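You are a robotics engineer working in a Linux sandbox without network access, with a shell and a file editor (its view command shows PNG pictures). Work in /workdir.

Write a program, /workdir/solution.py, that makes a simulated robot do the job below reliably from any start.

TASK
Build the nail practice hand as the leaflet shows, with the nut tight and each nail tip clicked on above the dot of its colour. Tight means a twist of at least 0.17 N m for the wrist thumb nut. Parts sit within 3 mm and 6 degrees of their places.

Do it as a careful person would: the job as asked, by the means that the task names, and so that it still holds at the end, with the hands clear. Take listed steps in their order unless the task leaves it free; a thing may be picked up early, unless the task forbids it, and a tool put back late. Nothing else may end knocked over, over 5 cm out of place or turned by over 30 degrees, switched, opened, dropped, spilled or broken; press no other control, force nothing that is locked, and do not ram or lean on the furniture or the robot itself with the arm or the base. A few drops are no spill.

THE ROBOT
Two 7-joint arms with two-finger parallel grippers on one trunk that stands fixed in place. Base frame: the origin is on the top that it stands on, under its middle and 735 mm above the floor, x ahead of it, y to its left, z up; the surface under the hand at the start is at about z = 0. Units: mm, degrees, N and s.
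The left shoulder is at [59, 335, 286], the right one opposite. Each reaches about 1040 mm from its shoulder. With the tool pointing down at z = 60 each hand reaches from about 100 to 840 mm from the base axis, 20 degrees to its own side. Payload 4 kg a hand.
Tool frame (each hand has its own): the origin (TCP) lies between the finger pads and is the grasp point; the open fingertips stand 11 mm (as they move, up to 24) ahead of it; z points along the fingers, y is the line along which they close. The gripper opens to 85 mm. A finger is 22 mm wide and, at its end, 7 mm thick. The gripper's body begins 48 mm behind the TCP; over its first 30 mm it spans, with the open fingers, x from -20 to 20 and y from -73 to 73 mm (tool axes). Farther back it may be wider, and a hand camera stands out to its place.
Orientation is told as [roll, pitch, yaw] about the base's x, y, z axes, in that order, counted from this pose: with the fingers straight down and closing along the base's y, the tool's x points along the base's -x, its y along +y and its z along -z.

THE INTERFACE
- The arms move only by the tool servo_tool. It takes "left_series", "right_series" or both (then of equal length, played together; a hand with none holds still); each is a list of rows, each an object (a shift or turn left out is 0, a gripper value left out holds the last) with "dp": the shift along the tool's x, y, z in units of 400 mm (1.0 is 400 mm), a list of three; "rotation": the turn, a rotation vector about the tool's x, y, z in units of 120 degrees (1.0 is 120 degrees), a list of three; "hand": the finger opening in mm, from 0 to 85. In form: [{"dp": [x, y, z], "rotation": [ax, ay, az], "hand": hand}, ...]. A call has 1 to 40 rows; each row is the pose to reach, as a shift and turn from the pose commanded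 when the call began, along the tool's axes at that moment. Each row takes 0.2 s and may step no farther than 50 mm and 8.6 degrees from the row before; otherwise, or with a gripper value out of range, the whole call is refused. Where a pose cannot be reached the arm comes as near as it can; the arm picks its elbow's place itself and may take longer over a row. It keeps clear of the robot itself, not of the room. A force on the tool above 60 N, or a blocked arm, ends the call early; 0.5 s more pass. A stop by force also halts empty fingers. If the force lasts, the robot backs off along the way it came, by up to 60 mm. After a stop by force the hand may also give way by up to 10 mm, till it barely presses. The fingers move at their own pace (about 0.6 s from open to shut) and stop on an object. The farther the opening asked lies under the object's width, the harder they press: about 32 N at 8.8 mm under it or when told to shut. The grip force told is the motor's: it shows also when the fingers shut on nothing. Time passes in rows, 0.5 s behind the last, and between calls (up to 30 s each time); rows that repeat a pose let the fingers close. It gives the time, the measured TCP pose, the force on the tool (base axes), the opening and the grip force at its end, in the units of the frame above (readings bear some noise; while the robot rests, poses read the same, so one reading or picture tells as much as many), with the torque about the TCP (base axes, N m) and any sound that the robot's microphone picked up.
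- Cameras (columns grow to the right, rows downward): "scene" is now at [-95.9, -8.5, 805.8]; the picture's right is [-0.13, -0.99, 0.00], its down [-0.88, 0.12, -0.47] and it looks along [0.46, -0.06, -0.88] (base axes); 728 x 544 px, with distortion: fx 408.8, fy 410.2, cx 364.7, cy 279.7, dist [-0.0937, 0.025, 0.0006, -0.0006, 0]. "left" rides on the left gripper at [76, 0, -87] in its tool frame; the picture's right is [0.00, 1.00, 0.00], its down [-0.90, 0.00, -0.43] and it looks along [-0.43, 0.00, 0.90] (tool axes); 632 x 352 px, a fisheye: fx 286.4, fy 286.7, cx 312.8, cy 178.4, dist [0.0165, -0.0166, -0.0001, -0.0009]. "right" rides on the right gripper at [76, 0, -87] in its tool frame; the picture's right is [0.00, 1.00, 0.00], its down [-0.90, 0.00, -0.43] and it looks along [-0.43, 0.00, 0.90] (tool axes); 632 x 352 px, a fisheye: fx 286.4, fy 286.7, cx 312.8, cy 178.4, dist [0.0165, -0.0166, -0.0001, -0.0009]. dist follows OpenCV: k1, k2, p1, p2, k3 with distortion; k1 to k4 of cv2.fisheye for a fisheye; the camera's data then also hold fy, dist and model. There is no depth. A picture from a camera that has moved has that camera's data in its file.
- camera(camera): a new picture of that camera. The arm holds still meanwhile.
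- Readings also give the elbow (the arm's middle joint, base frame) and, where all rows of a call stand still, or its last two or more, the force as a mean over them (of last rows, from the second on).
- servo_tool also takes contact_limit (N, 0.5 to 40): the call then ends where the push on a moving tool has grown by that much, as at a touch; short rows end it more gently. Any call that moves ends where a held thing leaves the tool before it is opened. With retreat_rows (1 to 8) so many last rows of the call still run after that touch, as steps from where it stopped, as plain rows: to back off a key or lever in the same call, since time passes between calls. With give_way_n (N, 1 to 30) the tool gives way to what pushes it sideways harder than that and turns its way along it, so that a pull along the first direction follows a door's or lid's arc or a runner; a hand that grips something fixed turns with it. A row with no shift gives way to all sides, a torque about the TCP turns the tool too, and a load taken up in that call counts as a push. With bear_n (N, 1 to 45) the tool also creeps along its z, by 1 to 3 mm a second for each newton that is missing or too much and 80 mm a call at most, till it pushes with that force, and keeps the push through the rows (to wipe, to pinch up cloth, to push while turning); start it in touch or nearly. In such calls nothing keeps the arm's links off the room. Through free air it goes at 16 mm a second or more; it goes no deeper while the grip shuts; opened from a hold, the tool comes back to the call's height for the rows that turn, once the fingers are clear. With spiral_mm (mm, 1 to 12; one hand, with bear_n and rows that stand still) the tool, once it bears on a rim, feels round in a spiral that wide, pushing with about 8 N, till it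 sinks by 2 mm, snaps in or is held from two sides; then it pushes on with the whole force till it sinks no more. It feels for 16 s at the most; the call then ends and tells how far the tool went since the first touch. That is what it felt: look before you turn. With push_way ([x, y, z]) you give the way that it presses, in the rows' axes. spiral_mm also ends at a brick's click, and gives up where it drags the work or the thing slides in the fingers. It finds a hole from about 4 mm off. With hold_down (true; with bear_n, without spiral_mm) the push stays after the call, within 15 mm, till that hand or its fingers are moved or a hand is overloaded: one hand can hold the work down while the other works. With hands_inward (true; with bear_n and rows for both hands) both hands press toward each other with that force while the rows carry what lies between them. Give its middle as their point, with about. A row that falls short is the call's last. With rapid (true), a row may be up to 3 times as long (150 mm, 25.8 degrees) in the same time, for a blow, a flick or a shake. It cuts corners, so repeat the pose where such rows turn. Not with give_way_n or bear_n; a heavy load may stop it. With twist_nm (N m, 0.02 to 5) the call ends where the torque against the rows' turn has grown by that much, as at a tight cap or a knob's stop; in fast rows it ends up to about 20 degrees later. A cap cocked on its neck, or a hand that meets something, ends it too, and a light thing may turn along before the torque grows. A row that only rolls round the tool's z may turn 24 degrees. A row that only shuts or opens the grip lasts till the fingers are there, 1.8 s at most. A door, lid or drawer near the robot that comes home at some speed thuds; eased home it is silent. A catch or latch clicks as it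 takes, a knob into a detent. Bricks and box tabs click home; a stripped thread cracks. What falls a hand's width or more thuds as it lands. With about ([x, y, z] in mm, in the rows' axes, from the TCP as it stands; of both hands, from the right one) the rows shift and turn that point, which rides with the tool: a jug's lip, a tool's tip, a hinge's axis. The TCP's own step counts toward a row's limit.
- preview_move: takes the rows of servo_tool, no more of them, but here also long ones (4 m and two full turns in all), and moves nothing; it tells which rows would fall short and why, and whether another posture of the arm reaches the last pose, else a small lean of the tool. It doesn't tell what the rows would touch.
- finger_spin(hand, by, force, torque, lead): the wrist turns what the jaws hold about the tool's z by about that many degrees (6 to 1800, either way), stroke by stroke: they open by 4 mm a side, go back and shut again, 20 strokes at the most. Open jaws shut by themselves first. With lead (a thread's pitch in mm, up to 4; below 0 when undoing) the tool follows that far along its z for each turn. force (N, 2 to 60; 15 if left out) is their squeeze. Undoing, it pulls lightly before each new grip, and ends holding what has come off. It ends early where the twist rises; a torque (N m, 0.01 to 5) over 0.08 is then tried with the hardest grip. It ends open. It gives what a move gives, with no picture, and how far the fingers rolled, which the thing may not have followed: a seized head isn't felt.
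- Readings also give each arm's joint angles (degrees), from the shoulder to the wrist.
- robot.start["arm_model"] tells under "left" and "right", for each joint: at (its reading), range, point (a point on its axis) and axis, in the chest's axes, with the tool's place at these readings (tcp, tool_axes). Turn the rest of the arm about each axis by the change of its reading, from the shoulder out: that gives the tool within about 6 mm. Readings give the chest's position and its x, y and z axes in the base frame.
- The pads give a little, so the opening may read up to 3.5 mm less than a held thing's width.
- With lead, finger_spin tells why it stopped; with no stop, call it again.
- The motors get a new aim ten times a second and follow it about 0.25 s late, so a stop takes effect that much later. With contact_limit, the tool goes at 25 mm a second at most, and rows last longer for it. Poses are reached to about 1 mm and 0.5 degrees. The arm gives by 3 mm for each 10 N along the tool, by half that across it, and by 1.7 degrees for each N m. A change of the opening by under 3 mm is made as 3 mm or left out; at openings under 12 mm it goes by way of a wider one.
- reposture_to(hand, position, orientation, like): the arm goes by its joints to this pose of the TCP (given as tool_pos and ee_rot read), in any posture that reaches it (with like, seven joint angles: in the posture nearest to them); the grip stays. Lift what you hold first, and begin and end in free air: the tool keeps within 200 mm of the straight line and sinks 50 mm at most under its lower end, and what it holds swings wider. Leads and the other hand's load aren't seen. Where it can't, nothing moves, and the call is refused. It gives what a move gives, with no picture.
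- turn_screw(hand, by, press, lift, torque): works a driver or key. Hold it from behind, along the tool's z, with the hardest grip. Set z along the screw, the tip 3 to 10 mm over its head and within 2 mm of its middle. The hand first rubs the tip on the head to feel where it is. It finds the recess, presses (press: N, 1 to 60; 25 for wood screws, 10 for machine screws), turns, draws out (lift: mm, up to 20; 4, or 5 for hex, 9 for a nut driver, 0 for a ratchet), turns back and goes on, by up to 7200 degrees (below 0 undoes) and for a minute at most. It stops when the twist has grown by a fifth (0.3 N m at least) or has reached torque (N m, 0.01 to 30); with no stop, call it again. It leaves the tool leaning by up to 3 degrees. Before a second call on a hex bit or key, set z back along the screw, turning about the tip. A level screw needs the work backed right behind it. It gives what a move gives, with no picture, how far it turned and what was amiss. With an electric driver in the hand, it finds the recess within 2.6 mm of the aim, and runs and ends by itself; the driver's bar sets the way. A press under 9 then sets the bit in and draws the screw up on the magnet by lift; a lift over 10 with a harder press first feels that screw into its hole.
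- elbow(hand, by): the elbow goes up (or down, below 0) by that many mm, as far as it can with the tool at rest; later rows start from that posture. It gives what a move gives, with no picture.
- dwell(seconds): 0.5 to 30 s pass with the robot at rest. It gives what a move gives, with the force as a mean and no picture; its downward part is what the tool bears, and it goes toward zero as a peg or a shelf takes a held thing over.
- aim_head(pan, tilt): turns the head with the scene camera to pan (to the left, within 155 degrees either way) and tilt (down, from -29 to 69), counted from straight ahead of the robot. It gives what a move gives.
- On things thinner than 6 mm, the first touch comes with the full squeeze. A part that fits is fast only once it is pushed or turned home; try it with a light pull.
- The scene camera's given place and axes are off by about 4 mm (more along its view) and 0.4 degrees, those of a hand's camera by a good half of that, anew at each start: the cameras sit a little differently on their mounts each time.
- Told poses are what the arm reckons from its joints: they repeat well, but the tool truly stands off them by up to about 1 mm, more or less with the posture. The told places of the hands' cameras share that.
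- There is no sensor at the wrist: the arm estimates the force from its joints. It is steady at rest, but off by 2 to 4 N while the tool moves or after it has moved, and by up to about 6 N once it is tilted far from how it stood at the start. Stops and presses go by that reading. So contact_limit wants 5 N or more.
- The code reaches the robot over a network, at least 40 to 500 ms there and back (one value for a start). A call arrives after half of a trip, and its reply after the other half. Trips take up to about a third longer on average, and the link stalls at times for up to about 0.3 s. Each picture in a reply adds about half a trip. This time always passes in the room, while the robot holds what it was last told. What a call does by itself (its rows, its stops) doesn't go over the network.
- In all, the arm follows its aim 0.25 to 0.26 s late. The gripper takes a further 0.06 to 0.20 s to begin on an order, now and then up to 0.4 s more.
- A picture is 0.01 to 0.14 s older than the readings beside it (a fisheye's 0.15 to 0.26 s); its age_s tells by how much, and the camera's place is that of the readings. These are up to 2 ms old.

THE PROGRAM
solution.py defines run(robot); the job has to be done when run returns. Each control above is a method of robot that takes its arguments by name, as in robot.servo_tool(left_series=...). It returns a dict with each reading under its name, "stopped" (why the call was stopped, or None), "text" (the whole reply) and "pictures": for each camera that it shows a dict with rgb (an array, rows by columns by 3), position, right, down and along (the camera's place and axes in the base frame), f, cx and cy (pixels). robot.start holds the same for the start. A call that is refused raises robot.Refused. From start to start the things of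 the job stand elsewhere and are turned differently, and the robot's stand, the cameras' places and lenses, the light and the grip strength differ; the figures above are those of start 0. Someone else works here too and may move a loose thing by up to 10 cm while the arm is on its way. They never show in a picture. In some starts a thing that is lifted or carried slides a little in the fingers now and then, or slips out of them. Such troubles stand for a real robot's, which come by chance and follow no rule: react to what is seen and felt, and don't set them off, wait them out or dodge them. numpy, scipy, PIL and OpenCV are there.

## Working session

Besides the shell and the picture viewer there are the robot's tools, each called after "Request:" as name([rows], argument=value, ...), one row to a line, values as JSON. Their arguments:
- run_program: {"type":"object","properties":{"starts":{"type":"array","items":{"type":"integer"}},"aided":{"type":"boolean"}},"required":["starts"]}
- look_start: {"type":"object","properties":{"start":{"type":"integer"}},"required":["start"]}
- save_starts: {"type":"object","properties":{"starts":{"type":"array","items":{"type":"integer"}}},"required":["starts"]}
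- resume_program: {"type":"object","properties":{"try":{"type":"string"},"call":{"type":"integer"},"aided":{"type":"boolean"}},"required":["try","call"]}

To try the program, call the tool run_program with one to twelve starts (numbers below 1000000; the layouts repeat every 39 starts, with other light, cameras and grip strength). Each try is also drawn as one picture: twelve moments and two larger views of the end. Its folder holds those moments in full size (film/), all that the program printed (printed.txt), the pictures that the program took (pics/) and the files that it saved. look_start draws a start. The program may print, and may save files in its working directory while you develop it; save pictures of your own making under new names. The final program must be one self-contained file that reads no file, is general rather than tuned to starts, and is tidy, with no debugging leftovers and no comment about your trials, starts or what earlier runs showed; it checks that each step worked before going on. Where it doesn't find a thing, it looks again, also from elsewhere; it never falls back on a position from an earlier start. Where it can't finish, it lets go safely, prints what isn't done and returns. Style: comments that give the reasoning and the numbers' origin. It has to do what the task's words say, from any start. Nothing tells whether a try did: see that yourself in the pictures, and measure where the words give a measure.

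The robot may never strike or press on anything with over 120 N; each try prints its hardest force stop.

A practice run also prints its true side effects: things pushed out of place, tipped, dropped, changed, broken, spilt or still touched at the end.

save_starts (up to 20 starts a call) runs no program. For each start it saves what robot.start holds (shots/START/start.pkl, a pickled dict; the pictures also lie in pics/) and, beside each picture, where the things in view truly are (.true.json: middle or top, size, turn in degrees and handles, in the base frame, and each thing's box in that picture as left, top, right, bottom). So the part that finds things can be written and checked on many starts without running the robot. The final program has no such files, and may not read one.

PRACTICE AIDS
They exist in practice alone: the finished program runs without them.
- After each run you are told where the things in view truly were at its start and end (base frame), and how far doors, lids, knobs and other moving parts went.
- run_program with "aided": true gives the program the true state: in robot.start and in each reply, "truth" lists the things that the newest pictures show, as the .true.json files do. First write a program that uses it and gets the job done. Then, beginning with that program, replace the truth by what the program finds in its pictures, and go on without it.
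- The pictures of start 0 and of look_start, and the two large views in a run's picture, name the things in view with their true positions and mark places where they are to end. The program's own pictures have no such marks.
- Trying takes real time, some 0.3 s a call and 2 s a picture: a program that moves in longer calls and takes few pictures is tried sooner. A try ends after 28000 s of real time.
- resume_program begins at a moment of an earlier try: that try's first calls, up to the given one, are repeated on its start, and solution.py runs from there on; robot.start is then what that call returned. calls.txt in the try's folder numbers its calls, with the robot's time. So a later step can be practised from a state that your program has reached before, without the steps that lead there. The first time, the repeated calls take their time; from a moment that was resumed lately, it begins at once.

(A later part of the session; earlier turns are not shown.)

Request:
run_program(starts=[2,3,4,5,6,7,8,9,10,11,12,13], aided=true)

```text
start 2: the program ran to its end; ended at 116 s after 51 calls; force stops 0; side effects: none; picture: runs/010_start2/film.png
truly, at the start (base frame, mm): practice hand rest middle [541.0, 28.0, 31.0], turned -1.0 degrees; palm piece middle [768.0, -67.0, 16.0], turned 180.0 degrees; practice thumb middle [228.0, -76.0, 12.0], turned -164.0 degrees; practice finger middle [358.0, -88.0, 12.0], turned -9.0 degrees; practice long finger middle [270.0, -65.0, 12.0], turned -180.0 degrees; practice finger middle [172.0, -59.0, 12.0], turned -180.0 degrees; practice little finger middle [337.0, 22.0, 12.0], turned -169.0 degrees; hand back piece middle [898.0, -67.0, 10.0], turned 180.0 degrees; red nail tip middle [383.0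, 119.0, 4.0], turned 94.0 degrees; white nail tip middle [94.0, 84.0, 4.0], turned 58.0 degrees; pink nail tip middle [276.0, 34.0, 8.0], turned -119.0 degrees; purple nail tip middle [142.0, 172.0, 4.0], turned -33.0 degrees; teal nail tip middle [177.0, 28.0, 8.0], turned -145.0 degrees; wrist thumb nut middle [759.0, 105.0, 7.0], turned -101.0 degrees; practice hand leaflet middle [491.0, -303.0, 133.0], turned 178.0 degrees; finger parts tray middle [270.0, -32.0, 5.0], turned -180.0 degrees
truly, at the end (base frame, mm): practice hand rest middle [543.0, 121.0, 31.0], turned 0.0 degrees; palm piece middle [768.0, -67.0, 16.0], turned 180.0 degrees; practice thumb middle [228.0, -76.0, 12.0], turned -164.0 degrees; practice finger middle [358.0, -88.0, 12.0], turned -9.0 degrees; practice long finger middle [270.0, -65.0, 12.0], turned -180.0 degrees; practice finger middle [172.0, -59.0, 12.0], turned -180.0 degrees; practice little finger middle [337.0, 22.0, 12.0], turned -169.0 degrees; hand back piece middle [898.0, -67.0, 10.0], turned 180.0 degrees; red nail tip middle [383.0, 119.0, 4.0], turned 94.0 degrees; white nail tip middle [94.0, 84.0, 4.0], turned 58.0 degrees; pink nail tip middle [276.0, 34.0, 8.0], turned -119.0 degrees; purple nail tip middle [142.0, 172.0, 4.0], turned -33.0 degrees; teal nail tip middle [177.0, 28.0, 8.0], turned -145.0 degrees; wrist thumb nut middle [759.0, 105.0, 7.0], turned -101.0 degrees; day cream jar middle [370.0, -590.0, 217.0], turned -180.0 degrees; hand cream tube middle [290.0, -590.0, 252.0], turned 180.0 degrees
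truly, parts that move: card reader cancel key slides from 0 (shut) to 2 (open) mm: -0 at the start, -0 to -0 on the way, -0 at the end; card reader enter key slides from 0 (shut) to 2 (open) mm: -0 at the start, -0 to -0 on the way, -0 at the end
wrist thumb nut left [ 1.  -0.1  2.7 -0.  -0.1 -0. ] [ 20.  68.  10.  34. -10.  78.  -4.]
palm piece right [ 0.4 -0.7  1.6  0.1 -0.4 -0. ] [  9.  61. -22.  57.  21.  56.   1.]
real 113.4670729637146

start 3: the program ran to its end; ended at 107 s after 48 calls; force stops 0; side effects: none; picture: runs/010_start3/film.png
truly, at the start (base frame, mm): practice hand rest middle [554.0, 59.0, 31.0], turned 4.0 degrees; palm piece middle [775.0, -86.0, 16.0], turned -178.0 degrees; practice thumb middle [216.0, -52.0, 12.0], turned 180.0 degrees; practice finger middle [371.0, -39.0, 12.0], turned 150.0 degrees; practice long finger middle [265.0, -68.0, 12.0], turned 180.0 degrees; practice finger middle [167.0, -61.0, 12.0], turned -180.0 degrees; practice little finger middle [314.0, -54.0, 12.0], turned 180.0 degrees; hand back piece middle [905.0, -82.0, 10.0], turned -178.0 degrees; red nail tip middle [292.0, 55.0, 8.0], turned 175.0 degrees; white nail tip middle [186.0, 54.0, 8.0], turned -131.0 degrees; pink nail tip middle [363.0, 35.0, 8.0], turned -180.0 degrees; purple nail tip middle [239.0, 34.0, 8.0], turned 102.0 degrees; teal nail tip middle [91.0, 37.0, 4.0], turned 22.0 degrees; wrist thumb nut middle [731.0, 165.0, 7.0], turned -97.0 degrees; practice hand leaflet middle [500.0, -307.0, 133.0], turned -177.0 degrees; finger parts tray middle [265.0, -35.0, 5.0], turned 180.0 degrees
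truly, at the end (base frame, mm): practice hand rest middle [554.0, 59.0, 31.0], turned 4.0 degrees; palm piece middle [775.0, -86.0, 16.0], turned -178.0 degrees; practice thumb middle [216.0, -52.0, 12.0], turned 180.0 degrees; practice finger middle [371.0, -39.0, 12.0], turned 150.0 degrees; practice long finger middle [265.0, -68.0, 12.0], turned 180.0 degrees; practice finger middle [167.0, -61.0, 12.0], turned -180.0 degrees; practice little finger middle [314.0, -54.0, 12.0], turned 180.0 degrees; hand back piece middle [905.0, -82.0, 10.0], turned -178.0 degrees; red nail tip middle [292.0, 55.0, 8.0], turned 175.0 degrees; white nail tip middle [186.0, 54.0, 8.0], turned -131.0 degrees; pink nail tip middle [363.0, 35.0, 8.0], turned -180.0 degrees; purple nail tip middle [239.0, 34.0, 8.0], turned 102.0 degrees; teal nail tip middle [91.0, 37.0, 4.0], turned 22.0 degrees; wrist thumb nut middle [731.0, 165.0, 7.0], turned -97.0 degrees; day cream jar middle [370.0, -590.0, 217.0], turned -180.0 degrees; payment card middle [490.0, -550.0, 185.0], turned 90.0 degrees
truly, parts that move: card reader cancel key slides from 0 (shut) to 2 (open) mm: -0 at the start, -0 to -0 on the way, -0 at the end; card reader enter key slides from 0 (shut) to 2 (open) mm: -0 at the start, -0 to -0 on the way, -0 at the end
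real 105.0643093585968

start 4: the program ran to its end; ended at 163 s after 62 calls; force stops 0; side effects: none; picture: runs/010_start4/film.png
truly, at the start (base frame, mm): practice hand rest middle [219.0, 144.0, 31.0], turned -177.0 degrees; palm piece middle [312.0, 425.0, 16.0], turned -78.0 degrees; practice thumb middle [357.0, -192.0, 12.0], turned -95.0 degrees; practice finger middle [349.0, -30.0, 12.0], turned -111.0 degrees; practice long finger middle [318.0, -135.0, 12.0], turned -90.0 degrees; practice finger middle [311.0, -233.0, 12.0], turned -90.0 degrees; practice little finger middle [304.0, -86.0, 12.0], turned -90.0 degrees; hand back piece middle [286.0, 552.0, 10.0], turned -78.0 degrees; red nail tip middle [195.0, -71.0, 8.0], turned 171.0 degrees; white nail tip middle [217.0, -202.0, 8.0], turned 28.0 degrees; pink nail tip middle [215.0, -37.0, 8.0], turned -90.0 degrees; purple nail tip middle [205.0, -122.0, 8.0], turned 8.0 degrees; teal nail tip middle [140.0, -232.0, 4.0], turned -26.0 degrees; wrist thumb nut middle [196.0, 495.0, 11.0], turned -24.0 degrees; practice hand leaflet middle [551.0, 118.0, 133.0], turned -95.0 degrees; payment card middle [800.0, 90.0, 185.0], turned -180.0 degrees
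truly, at the end (base frame, mm): practice hand rest middle [219.0, 144.0, 31.0], turned -177.0 degrees; palm piece middle [312.0, 425.0, 16.0], turned -78.0 degrees; practice thumb middle [357.0, -192.0, 12.0], turned -95.0 degrees; practice finger middle [349.0, -30.0, 12.0], turned -111.0 degrees; practice long finger middle [318.0, -135.0, 12.0], turned -90.0 degrees; practice finger middle [311.0, -233.0, 12.0], turned -90.0 degrees; practice little finger middle [304.0, -86.0, 12.0], turned -90.0 degrees; hand back piece middle [286.0, 552.0, 10.0], turned -78.0 degrees; red nail tip middle [195.0, -71.0, 8.0], turned 171.0 degrees; white nail tip middle [217.0, -202.0, 8.0], turned 28.0 degrees; pink nail tip middle [215.0, -37.0, 8.0], turned -90.0 degrees; purple nail tip middle [205.0, -122.0, 8.0], turned 8.0 degrees; teal nail tip middle [140.0, -232.0, 4.0], turned -26.0 degrees; wrist thumb nut middle [196.0, 495.0, 11.0], turned -24.0 degrees; till plug middle [800.0, 540.0, 197.0], turned -180.0 degrees; desk bell middle [810.0, -530.0, 216.0], turned -180.0 degrees
elbow left [   6.8   55.7   71.5  112.6  -51.    64.5 -103.7]
  -> [ -13.1   38.3   33.2  111.9  -21.    45.5 -134. ]
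elbow left [ 41.3  61.6 -63.   92.5  74.9  57.9 114.7]
  -> [ 57.3  46.8 -28.   93.2  42.8  35.5 133.4]
swing left [ 233.1 -224.2   64.3] [222.14896578 548.45984317  63.12446399] [ 57.3  46.9 -28.   93.2  42.9  35.5 133.3]
swing right [413.5   3.3 279.8] [176.0332543  169.27428987 136.2532111 ] [175.2 -39.8  95.   94.3  51.3  76.6 -60.8]
elbow right [ 18.5  60.7 -76.2  93.9  48.6  59.1  35.9]
  -> [ 36.   39.7 -32.8  94.7   0.9  44.9  74.3]
real 140.11492204666138

start 5: the program ran to its end; ended at 126 s after 54 calls; force stops 0; side effects: none; picture: runs/010_start5/film.png
truly, at the start (base frame, mm): practice hand rest middle [292.0, 207.0, 31.0], turned -84.0 degrees; palm piece middle [422.0, 454.0, 16.0], turned -86.0 degrees; practice thumb middle [394.0, -144.0, 12.0], turned -89.0 degrees; practice finger middle [393.0, 21.0, 12.0], turned 93.0 degrees; practice long finger middle [409.0, -95.0, 12.0], turned -89.0 degrees; practice finger middle [403.0, -193.0, 12.0], turned -89.0 degrees; practice little finger middle [395.0, -46.0, 12.0], turned -89.0 degrees; hand back piece middle [367.0, 599.0, 10.0], turned 75.0 degrees; red nail tip middle [175.0, -241.0, 4.0], turned 41.0 degrees; white nail tip middle [273.0, -186.0, 8.0], turned 13.0 degrees; pink nail tip middle [312.0, -7.0, 8.0], turned -144.0 degrees; purple nail tip middle [306.0, -96.0, 8.0], turned -89.0 degrees; teal nail tip middle [315.0, -164.0, 8.0], turned 172.0 degrees; wrist thumb nut middle [247.0, 557.0, 7.0], turned 157.0 degrees; finger parts tray middle [376.0, -95.0, 5.0], turned -89.0 degrees; practice hand leaflet middle [647.0, 175.0, 133.0], turned -91.0 degrees
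truly, at the end (base frame, mm): practice hand rest middle [292.0, 207.0, 31.0], turned -84.0 degrees; palm piece middle [422.0, 454.0, 16.0], turned -86.0 degrees; practice thumb middle [394.0, -144.0, 12.0], turned -89.0 degrees; practice finger middle [393.0, 21.0, 12.0], turned 93.0 degrees; practice long finger middle [409.0, -95.0, 12.0], turned -89.0 degrees; practice finger middle [403.0, -193.0, 12.0], turned -89.0 degrees; practice little finger middle [395.0, -46.0, 12.0], turned -89.0 degrees; hand back piece middle [367.0, 599.0, 10.0], turned 75.0 degrees; red nail tip middle [175.0, -241.0, 4.0], turned 41.0 degrees; white nail tip middle [273.0, -186.0, 8.0], turned 13.0 degrees; pink nail tip middle [312.0, -7.0, 8.0], turned -144.0 degrees; purple nail tip middle [306.0, -96.0, 8.0], turned -89.0 degrees; teal nail tip middle [315.0, -164.0, 8.0], turned 172.0 degrees; wrist thumb nut middle [247.0, 557.0, 7.0], turned 157.0 degrees; palm parts tray middle [386.0, 518.0, 5.0], turned -86.0 degrees
red nail tip left [ 1.7  0.3  0.3 -0.2  0.1 -0. ] [  86.   48.   18.   85.  -36.   43. -109.]
elbow right [-10.8  59.7 -62.3  94.9  48.4  67.9 116.2]
  -> [  4.3  45.8 -30.   95.6  20.6  54.1 139.2]
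real 118.11660671234131

start 6: the program ran to its end; ended at 131 s after 53 calls; force stops 0; side effects: none; picture: runs/010_start6/film.png
truly, at the start (base frame, mm): practice hand rest middle [542.0, 34.0, 31.0], turned -171.0 degrees; palm piece middle [791.0, 3.0, 16.0], turned 170.0 degrees; practice thumb middle [216.0, -52.0, 12.0], turned -180.0 degrees; practice finger middle [376.0, -44.0, 12.0], turned 166.0 degrees; practice long finger middle [313.0, -130.0, 12.0], turned -87.0 degrees; practice finger middle [167.0, -61.0, 12.0], turned -180.0 degrees; practice little finger middle [314.0, -54.0, 12.0], turned -180.0 degrees; hand back piece middle [919.0, -20.0, 10.0], turned 170.0 degrees; red nail tip middle [166.0, 192.0, 4.0], turned -48.0 degrees; white nail tip middle [330.0, 62.0, 8.0], turned 171.0 degrees; pink nail tip middle [368.0, 67.0, 8.0], turned 107.0 degrees; purple nail tip middle [265.0, 35.0, 8.0], turned -180.0 degrees; teal nail tip middle [100.0, 45.0, 4.0], turned -105.0 degrees; wrist thumb nut middle [981.0, 74.0, 11.0], turned -134.0 degrees; practice hand leaflet middle [462.0, -307.0, 133.0], turned -179.0 degrees; finger parts tray middle [265.0, -35.0, 5.0], turned -180.0 degrees
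truly, at the end (base frame, mm): practice hand rest middle [542.0, 34.0, 31.0], turned -171.0 degrees; palm piece middle [791.0, 3.0, 16.0], turned 170.0 degrees; practice thumb middle [216.0, -52.0, 12.0], turned -180.0 degrees; practice finger middle [376.0, -44.0, 12.0], turned 166.0 degrees; practice long finger middle [313.0, -130.0, 12.0], turned -87.0 degrees; practice finger middle [167.0, -61.0, 12.0], turned -180.0 degrees; practice little finger middle [314.0, -54.0, 12.0], turned -180.0 degrees; hand back piece middle [919.0, -20.0, 10.0], turned 170.0 degrees; red nail tip middle [166.0, 192.0, 4.0], turned -48.0 degrees; white nail tip middle [330.0, 62.0, 8.0], turned 171.0 degrees; pink nail tip middle [368.0, 67.0, 8.0], turned 107.0 degrees; purple nail tip middle [265.0, 35.0, 8.0], turned -180.0 degrees; teal nail tip middle [100.0, 45.0, 4.0], turned -105.0 degrees; wrist thumb nut middle [981.0, 74.0, 11.0], turned -134.0 degrees; day cream jar middle [370.0, -590.0, 217.0], turned -180.0 degrees; payment card middle [490.0, -550.0, 185.0], turned 90.0 degrees
truly, parts that move: card reader enter key slides from 0 (shut) to 2 (open) mm: -0 at the start, -0 to -0 on the way, -0 at the end; card reader cancel key slides from 0 (shut) to 2 (open) mm: -0 at the start, -0 to -0 on the way, -0 at the end
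palm piece left [ 1.1 -1.9  3.9 -0.1 -0.5  0.1] [ 29.  68.  22.  38. -24.  67.  16.]
elbow right [ 31.   62.7 -75.3 113.4  61.1  74.2 136.4]
  -> [ 51.6  38.4 -31.9 114.1  29.3  46.6 167.8]
real 113.18281722068787

start 7: the program ran to its end; ended at 89 s after 43 calls; force stops 0; side effects: none; picture: runs/010_start7/film.png
truly, at the start (base frame, mm): practice hand rest middle [303.0, 214.0, 31.0], turned -91.0 degrees; palm piece middle [365.0, 436.0, 16.0], turned -100.0 degrees; practice thumb middle [402.0, -134.0, 12.0], turned -90.0 degrees; practice finger middle [411.0, 13.0, 12.0], turned -90.0 degrees; practice long finger middle [473.0, -95.0, 12.0], turned -4.0 degrees; practice finger middle [411.0, -183.0, 12.0], turned -90.0 degrees; practice little finger middle [426.0, -64.0, 12.0], turned 174.0 degrees; hand back piece middle [388.0, 564.0, 10.0], turned -100.0 degrees; red nail tip middle [303.0, -258.0, 4.0], turned 177.0 degrees; white nail tip middle [208.0, 37.0, 4.0], turned -106.0 degrees; pink nail tip middle [315.0, 13.0, 8.0], turned -90.0 degrees; purple nail tip middle [321.0, -149.0, 8.0], turned -54.0 degrees; teal nail tip middle [255.0, -222.0, 4.0], turned -100.0 degrees; wrist thumb nut middle [273.0, 559.0, 11.0], turned -126.0 degrees; finger parts tray middle [385.0, -85.0, 5.0], turned -90.0 degrees; practice hand leaflet middle [645.0, 123.0, 133.0], turned -91.0 degrees
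truly, at the end (base frame, mm): practice hand rest middle [303.0, 214.0, 31.0], turned -91.0 degrees; palm piece middle [365.0, 436.0, 16.0], turned -100.0 degrees; practice thumb middle [402.0, -134.0, 12.0], turned -90.0 degrees; practice finger middle [411.0, 13.0, 12.0], turned -90.0 degrees; practice long finger middle [473.0, -95.0, 12.0], turned -4.0 degrees; practice finger middle [411.0, -183.0, 12.0], turned -90.0 degrees; practice little finger middle [426.0, -64.0, 12.0], turned 174.0 degrees; hand back piece middle [388.0, 564.0, 10.0], turned -100.0 degrees; red nail tip middle [303.0, -258.0, 4.0], turned 177.0 degrees; white nail tip middle [208.0, 37.0, 4.0], turned -106.0 degrees; pink nail tip middle [315.0, 13.0, 8.0], turned -90.0 degrees; purple nail tip middle [321.0, -149.0, 8.0], turned -54.0 degrees; teal nail tip middle [255.0, -222.0, 4.0], turned -100.0 degrees; wrist thumb nut middle [273.0, 559.0, 11.0], turned -126.0 degrees; palm parts tray middle [345.0, 507.0, 5.0], turned -100.0 degrees
real 86.75289678573608

start 8: the program ran to its end; ended at 97 s after 48 calls; force stops 0; side effects: none; picture: runs/010_start8/film.png
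truly, at the start (base frame, mm): practice hand rest middle [313.0, 226.0, 31.0], turned -89.0 degrees; palm piece middle [442.0, 435.0, 16.0], turned -89.0 degrees; practice thumb middle [235.0, 63.0, 8.0], turned -13.0 degrees; practice finger middle [500.0, 168.0, 8.0], turned 67.0 degrees; practice long finger middle [432.0, -105.0, 12.0], turned 113.0 degrees; practice finger middle [411.0, -183.0, 12.0], turned -90.0 degrees; practice little finger middle [404.0, -36.0, 12.0], turned -90.0 degrees; hand back piece middle [441.0, 565.0, 10.0], turned -89.0 degrees; red nail tip middle [281.0, -7.0, 8.0], turned 149.0 degrees; white nail tip middle [301.0, -208.0, 8.0], turned -65.0 degrees; pink nail tip middle [265.0, -260.0, 4.0], turned -142.0 degrees; purple nail tip middle [239.0, -209.0, 4.0], turned 51.0 degrees; teal nail tip middle [298.0, -81.0, 8.0], turned -153.0 degrees; wrist thumb nut middle [240.0, 564.0, 7.0], turned -63.0 degrees; practice hand leaflet middle [664.0, 217.0, 133.0], turned -91.0 degrees; finger parts tray middle [385.0, -85.0, 5.0], turned -90.0 degrees
truly, at the end (base frame, mm): practice hand rest middle [313.0, 226.0, 31.0], turned -89.0 degrees; palm piece middle [442.0, 435.0, 16.0], turned -89.0 degrees; practice thumb middle [235.0, 63.0, 8.0], turned -13.0 degrees; practice finger middle [500.0, 168.0, 8.0], turned 67.0 degrees; practice long finger middle [432.0, -105.0, 12.0], turned 113.0 degrees; practice finger middle [411.0, -183.0, 12.0], turned -90.0 degrees; practice little finger middle [404.0, -36.0, 12.0], turned -90.0 degrees; hand back piece middle [441.0, 565.0, 10.0], turned -89.0 degrees; red nail tip middle [281.0, -7.0, 8.0], turned 149.0 degrees; white nail tip middle [301.0, -208.0, 8.0], turned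 -65.0 degrees; pink nail tip middle [265.0, -260.0, 4.0], turned -142.0 degrees; purple nail tip middle [239.0, -209.0, 4.0], turned 51.0 degrees; teal nail tip middle [298.0, -81.0, 8.0], turned -153.0 degrees; wrist thumb nut middle [240.0, 564.0, 7.0], turned -63.0 degrees; palm parts tray middle [410.0, 501.0, 5.0], turned -89.0 degrees
real 98.33205842971802

start 9: the program ran to its end; ended at 118 s after 51 calls; force stops 0; side effects: none; picture: runs/010_start9/film.png
truly, at the start (base frame, mm): practice hand rest middle [349.0, 197.0, 31.0], turned -173.0 degrees; palm piece middle [329.0, 444.0, 16.0], turned -115.0 degrees; practice thumb middle [402.0, -134.0, 12.0], turned -90.0 degrees; practice finger middle [411.0, 13.0, 12.0], turned -90.0 degrees; practice long finger middle [418.0, -85.0, 12.0], turned -90.0 degrees; practice finger middle [422.0, -181.0, 12.0], turned 100.0 degrees; practice little finger middle [404.0, -36.0, 12.0], turned -90.0 degrees; hand back piece middle [384.0, 562.0, 10.0], turned -115.0 degrees; red nail tip middle [315.0, -36.0, 8.0], turned -90.0 degrees; white nail tip middle [281.0, -164.0, 8.0], turned -65.0 degrees; pink nail tip middle [315.0, 13.0, 8.0], turned -90.0 degrees; purple nail tip middle [312.0, -235.0, 4.0], turned 104.0 degrees; teal nail tip middle [236.0, -225.0, 4.0], turned -75.0 degrees; wrist thumb nut middle [285.0, 591.0, 11.0], turned 120.0 degrees; finger parts tray middle [385.0, -85.0, 5.0], turned -90.0 degrees; practice hand leaflet middle [661.0, 175.0, 133.0], turned -87.0 degrees
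truly, at the end (base frame, mm): practice hand rest middle [349.0, 197.0, 31.0], turned -173.0 degrees; palm piece middle [329.0, 444.0, 16.0], turned -115.0 degrees; practice thumb middle [402.0, -134.0, 12.0], turned -90.0 degrees; practice finger middle [411.0, 13.0, 12.0], turned -90.0 degrees; practice long finger middle [418.0, -85.0, 12.0], turned -90.0 degrees; practice finger middle [422.0, -181.0, 12.0], turned 100.0 degrees; practice little finger middle [404.0, -36.0, 12.0], turned -90.0 degrees; hand back piece middle [384.0, 562.0, 10.0], turned -115.0 degrees; red nail tip middle [315.0, -36.0, 8.0], turned -90.0 degrees; white nail tip middle [281.0, -164.0, 8.0], turned -65.0 degrees; pink nail tip middle [315.0, 13.0, 8.0], turned -90.0 degrees; purple nail tip middle [312.0, -235.0, 4.0], turned 104.0 degrees; teal nail tip middle [305.0, -276.0, 4.0], turned -67.0 degrees; wrist thumb nut middle [285.0, 591.0, 11.0], turned 120.0 degrees; palm parts tray middle [328.0, 518.0, 5.0], turned -115.0 degrees
elbow left [ 89.   41.5  93.8 131.8 -27.4  52.7 -67.7]
  -> [  79.5   20.6   65.3  131.6    1.    44.8 -105.4]
wrist thumb nut left [ 1.8  0.1 -0.2  0.1 -0.1 -0.3] [-35.  26.  20. 132. -20.  25.  40.]
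elbow right [ 22.7  60.8 -62.5  72.2  37.4  62.4  48.7]
  -> [ 36.3  48.6 -26.2  72.9   0.2  55.5  72.8]
real 112.6564130783081

start 10: the program ran to its end; ended at 117 s after 53 calls; force stops 0; side effects: none; picture: runs/010_start10/film.png
truly, at the start (base frame, mm): practice hand rest middle [277.0, 203.0, 31.0], turned -91.0 degrees; palm piece middle [366.0, 438.0, 16.0], turned -88.0 degrees; practice thumb middle [352.0, -134.0, 12.0], turned -90.0 degrees; practice finger middle [456.0, 205.0, 8.0], turned 31.0 degrees; practice long finger middle [368.0, -85.0, 12.0], turned -90.0 degrees; practice finger middle [361.0, -183.0, 12.0], turned -90.0 degrees; practice little finger middle [354.0, -36.0, 12.0], turned -90.0 degrees; hand back piece middle [361.0, 568.0, 10.0], turned -88.0 degrees; red nail tip middle [241.0, -112.0, 8.0], turned -43.0 degrees; white nail tip middle [274.0, -68.0, 8.0], turned -54.0 degrees; pink nail tip middle [236.0, 15.0, 8.0], turned 157.0 degrees; purple nail tip middle [267.0, -258.0, 4.0], turned -58.0 degrees; teal nail tip middle [198.0, -223.0, 4.0], turned 40.0 degrees; wrist thumb nut middle [150.0, 364.0, 7.0], turned 120.0 degrees; practice hand leaflet middle [618.0, 205.0, 133.0], turned -91.0 degrees; finger parts tray middle [335.0, -85.0, 5.0], turned -90.0 degrees
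truly, at the end (base frame, mm): practice hand rest middle [277.0, 203.0, 31.0], turned -91.0 degrees; palm piece middle [366.0, 438.0, 16.0], turned -88.0 degrees; practice thumb middle [352.0, -134.0, 12.0], turned -90.0 degrees; practice finger middle [456.0, 205.0, 8.0], turned 31.0 degrees; practice long finger middle [368.0, -85.0, 12.0], turned -90.0 degrees; practice finger middle [361.0, -183.0, 12.0], turned -90.0 degrees; practice little finger middle [354.0, -36.0, 12.0], turned -90.0 degrees; hand back piece middle [361.0, 568.0, 10.0], turned -88.0 degrees; red nail tip middle [241.0, -112.0, 8.0], turned -43.0 degrees; white nail tip middle [274.0, -68.0, 8.0], turned -54.0 degrees; pink nail tip middle [236.0, 15.0, 8.0], turned 157.0 degrees; purple nail tip middle [267.0, -258.0, 4.0], turned -58.0 degrees; teal nail tip middle [198.0, -223.0, 4.0], turned 40.0 degrees; wrist thumb nut middle [150.0, 364.0, 7.0], turned 120.0 degrees; palm parts tray middle [332.0, 504.0, 5.0], turned -88.0 degrees
swing left [299.4 567.6  62.7] [ 181.63948601 -211.44929566   60.54813005] [-62.1  27.6 -13.2 132.3  -6.   14.1  54.8]
real 105.83203458786011

start 11: the program ran to its end; ended at 100 s after 46 calls; force stops 0; side effects: none; picture: runs/010_start11/film.png
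truly, at the start (base frame, mm): practice hand rest middle [314.0, 227.0, 31.0], turned -92.0 degrees; palm piece middle [379.0, 445.0, 16.0], turned -80.0 degrees; practice thumb middle [497.0, -113.0, 12.0], turned 3.0 degrees; practice finger middle [472.0, 188.0, 8.0], turned 1.0 degrees; practice long finger middle [400.0, -79.0, 12.0], turned 85.0 degrees; practice finger middle [398.0, -170.0, 12.0], turned 86.0 degrees; practice little finger middle [412.0, -43.0, 12.0], turned -90.0 degrees; hand back piece middle [357.0, 573.0, 10.0], turned -80.0 degrees; red nail tip middle [323.0, -43.0, 8.0], turned -90.0 degrees; white nail tip middle [316.0, -172.0, 8.0], turned 99.0 degrees; pink nail tip middle [230.0, 29.0, 4.0], turned -71.0 degrees; purple nail tip middle [286.0, -50.0, 8.0], turned -29.0 degrees; teal nail tip middle [323.0, -141.0, 8.0], turned -90.0 degrees; wrist thumb nut middle [272.0, 373.0, 11.0], turned 162.0 degrees; finger parts tray middle [393.0, -92.0, 5.0], turned -90.0 degrees; practice hand leaflet middle [654.0, 145.0, 133.0], turned -89.0 degrees
truly, at the end (base frame, mm): practice hand rest middle [314.0, 227.0, 31.0], turned -92.0 degrees; palm piece middle [379.0, 445.0, 16.0], turned -80.0 degrees; practice thumb middle [497.0, -113.0, 12.0], turned 3.0 degrees; practice finger middle [472.0, 188.0, 8.0], turned 1.0 degrees; practice long finger middle [400.0, -79.0, 12.0], turned 85.0 degrees; practice finger middle [398.0, -170.0, 12.0], turned 86.0 degrees; practice little finger middle [412.0, -43.0, 12.0], turned -90.0 degrees; hand back piece middle [357.0, 573.0, 10.0], turned -80.0 degrees; red nail tip middle [323.0, -43.0, 8.0], turned -90.0 degrees; white nail tip middle [316.0, -172.0, 8.0], turned 99.0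 degrees; pink nail tip middle [230.0, 29.0, 4.0], turned -71.0 degrees; purple nail tip middle [286.0, -50.0, 8.0], turned -29.0 degrees; teal nail tip middle [323.0, -141.0, 8.0], turned -90.0 degrees; wrist thumb nut middle [272.0, 373.0, 11.0], turned 162.0 degrees; palm parts tray middle [337.0, 506.0, 5.0], turned -80.0 degrees
real 91.15212965011597

start 12: the program ran to its end; ended at 102 s after 47 calls; force stops 0; side effects: none; picture: runs/010_start12/film.png
truly, at the start (base frame, mm): practice hand rest middle [386.0, 202.0, 31.0], turned -105.0 degrees; palm piece middle [404.0, 458.0, 16.0], turned -75.0 degrees; practice thumb middle [402.0, -134.0, 12.0], turned -90.0 degrees; practice finger middle [402.0, 13.0, 12.0], turned 117.0 degrees; practice long finger middle [418.0, -85.0, 12.0], turned -90.0 degrees; practice finger middle [411.0, -183.0, 12.0], turned -90.0 degrees; practice little finger middle [404.0, -36.0, 12.0], turned -90.0 degrees; hand back piece middle [370.0, 584.0, 10.0], turned -75.0 degrees; red nail tip middle [324.0, -255.0, 4.0], turned -179.0 degrees; white nail tip middle [258.0, -257.0, 4.0], turned -91.0 degrees; pink nail tip middle [284.0, 23.0, 8.0], turned -4.0 degrees; purple nail tip middle [322.0, -207.0, 8.0], turned 22.0 degrees; teal nail tip middle [304.0, -115.0, 8.0], turned -33.0 degrees; wrist thumb nut middle [266.0, 493.0, 11.0], turned -3.0 degrees; practice hand leaflet middle [652.0, 209.0, 133.0], turned -88.0 degrees; finger parts tray middle [385.0, -85.0, 5.0], turned -90.0 degrees
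truly, at the end (base frame, mm): practice hand rest middle [386.0, 202.0, 31.0], turned -105.0 degrees; palm piece middle [404.0, 458.0, 16.0], turned -75.0 degrees; practice thumb middle [402.0, -134.0, 12.0], turned -90.0 degrees; practice finger middle [402.0, 13.0, 12.0], turned 117.0 degrees; practice long finger middle [418.0, -85.0, 12.0], turned -90.0 degrees; practice finger middle [411.0, -183.0, 12.0], turned -90.0 degrees; practice little finger middle [404.0, -36.0, 12.0], turned -90.0 degrees; hand back piece middle [370.0, 584.0, 10.0], turned -75.0 degrees; red nail tip middle [324.0, -255.0, 4.0], turned -179.0 degrees; white nail tip middle [258.0, -257.0, 4.0], turned -91.0 degrees; pink nail tip middle [284.0, 23.0, 8.0], turned -4.0 degrees; purple nail tip middle [322.0, -207.0, 8.0], turned 22.0 degrees; teal nail tip middle [304.0, -115.0, 8.0], turned -33.0 degrees; wrist thumb nut middle [266.0, 493.0, 11.0], turned -3.0 degrees; palm parts tray middle [356.0, 514.0, 5.0], turned -75.0 degrees
elbow right [-11.8  63.7 -68.   94.   53.1  72.  111.9]
  -> [  5.1  46.  -29.5  94.8  19.9  54.2 138.7]
real 93.83443713188171

start 13: the program ran to its end; ended at 100 s after 51 calls; force stops 0; side effects: none; picture: runs/010_start13/film.png
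truly, at the start (base frame, mm): practice hand rest middle [570.0, -39.0, 31.0], turned -5.0 degrees; palm piece middle [768.0, -67.0, 16.0], turned -180.0 degrees; practice thumb middle [216.0, -52.0, 12.0], turned -180.0 degrees; practice finger middle [429.0, -47.0, 8.0], turned 0.0 degrees; practice long finger middle [265.0, -68.0, 12.0], turned -180.0 degrees; practice finger middle [167.0, -61.0, 12.0], turned -180.0 degrees; practice little finger middle [314.0, -54.0, 12.0], turned -180.0 degrees; hand back piece middle [898.0, -66.0, 10.0], turned -180.0 degrees; red nail tip middle [325.0, 58.0, 8.0], turned 39.0 degrees; white nail tip middle [151.0, 37.0, 8.0], turned -77.0 degrees; pink nail tip middle [381.0, 36.0, 8.0], turned 102.0 degrees; purple nail tip middle [253.0, 42.0, 8.0], turned -48.0 degrees; teal nail tip middle [92.0, 61.0, 4.0], turned -135.0 degrees; wrist thumb nut middle [724.0, 242.0, 7.0], turned -107.0 degrees; practice hand leaflet middle [495.0, -305.0, 133.0], turned -177.0 degrees; card reader enter key middle [564.0, -536.0, 210.0], slid to -0.0 (shut 0.0, open 2.0)
truly, at the end (base frame, mm): practice hand rest middle [570.0, -39.0, 31.0], turned -5.0 degrees; palm piece middle [768.0, -67.0, 16.0], turned -180.0 degrees; practice thumb middle [216.0, -52.0, 12.0], turned -180.0 degrees; practice finger middle [429.0, -47.0, 8.0], turned 0.0 degrees; practice long finger middle [265.0, -68.0, 12.0], turned -180.0 degrees; practice finger middle [167.0, -61.0, 12.0], turned -180.0 degrees; practice little finger middle [314.0, -54.0, 12.0], turned -180.0 degrees; hand back piece middle [898.0, -66.0, 10.0], turned -180.0 degrees; red nail tip middle [325.0, 58.0, 8.0], turned 39.0 degrees; white nail tip middle [151.0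, 37.0, 8.0], turned -77.0 degrees; pink nail tip middle [381.0, 36.0, 8.0], turned 102.0 degrees; purple nail tip middle [253.0, 42.0, 8.0], turned -48.0 degrees; teal nail tip middle [92.0, 61.0, 4.0], turned -135.0 degrees; wrist thumb nut middle [724.0, 242.0, 7.0], turned -107.0 degrees; day cream jar middle [370.0, -590.0, 217.0], turned -180.0 degrees; payment card middle [490.0, -550.0, 185.0], turned 90.0 degrees
truly, parts that move: card reader enter key slides from 0 (shut) to 2 (open) mm: -0 at the start, -0 to -0 on the way, -0 at the end; card reader cancel key slides from 0 (shut) to 2 (open) mm: -0 at the start, -0 to -0 on the way, -0 at the end
elbow right [ -9.4  64.1 -69.3  64.7  47.7  81.9  77.2]
  -> [  4.4  49.7 -25.5  65.6   9.9  70.3  99.2]
palm piece right [ 1.3  0.9  3.4  0.3 -0.2  0. ] [20. 59.  5. 57. -7. 55. 15.]
real 96.46737766265869
```

```bash
cd /workdir && cat > dev/data.py <<'E'
import pickle,glob,cv2,numpy as np
def load(path):
    L=pickle.load(open(path,'rb'))
    for e in L:
        e['P']['rgb']=cv2.imdecode(e['P']['png'],1)
    return L
RUNS={int(p.split('start')[1].split('/')[0]):p for p in sorted(glob.glob('/workdir/runs/00[8]_start*/log.pkl')+glob.glob('/workdir/runs/010_start*/log.pkl'))}
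def sheet(ims,cols,path,scale=1):
    h=max(i.shape[0] for i in ims);w=max(i.shape[1] for i in ims)
    S=np.zeros((h*((len(ims)+cols-1)//cols),w*cols,3),np.uint8)
    for k,i in enumerate(ims): S[k//cols*h:k//cols*h+i.shape[0],k%cols*w:k%cols*w+i.shape[1]]=i
    if scale!=1: S=cv2.resize(S,None,fx=scale,fy=scale,interpolation=cv2.INTER_AREA if scale<1 else cv2.INTER_CUBIC)
    cv2.imwrite(path,S[...,::-1])
def label(im,t):
    im=np.ascontiguousarray(im).copy();cv2.putText(im,str(t),(3,14),0,.5,(0,0,0),3);cv2.putText(im,str(t),(3,14),0,.5,(255,255,0),1);return im
E
python3 - <<'E'
import sys;sys.path.insert(0,'dev')
from data import *
ims=[label(load(RUNS[s])[0]['P']['rgb'],s) for s in (2,3,4,5,6,10)]
sheet(ims,3,'tmp/a.png',.9)
L=load(RUNS[5]);sheet([label(e['P']['rgb'],e['cam']+' '+e['tag']) for e in L[1:]],3,'tmp/b.png',.9)
E
```

```text
(no output)
```

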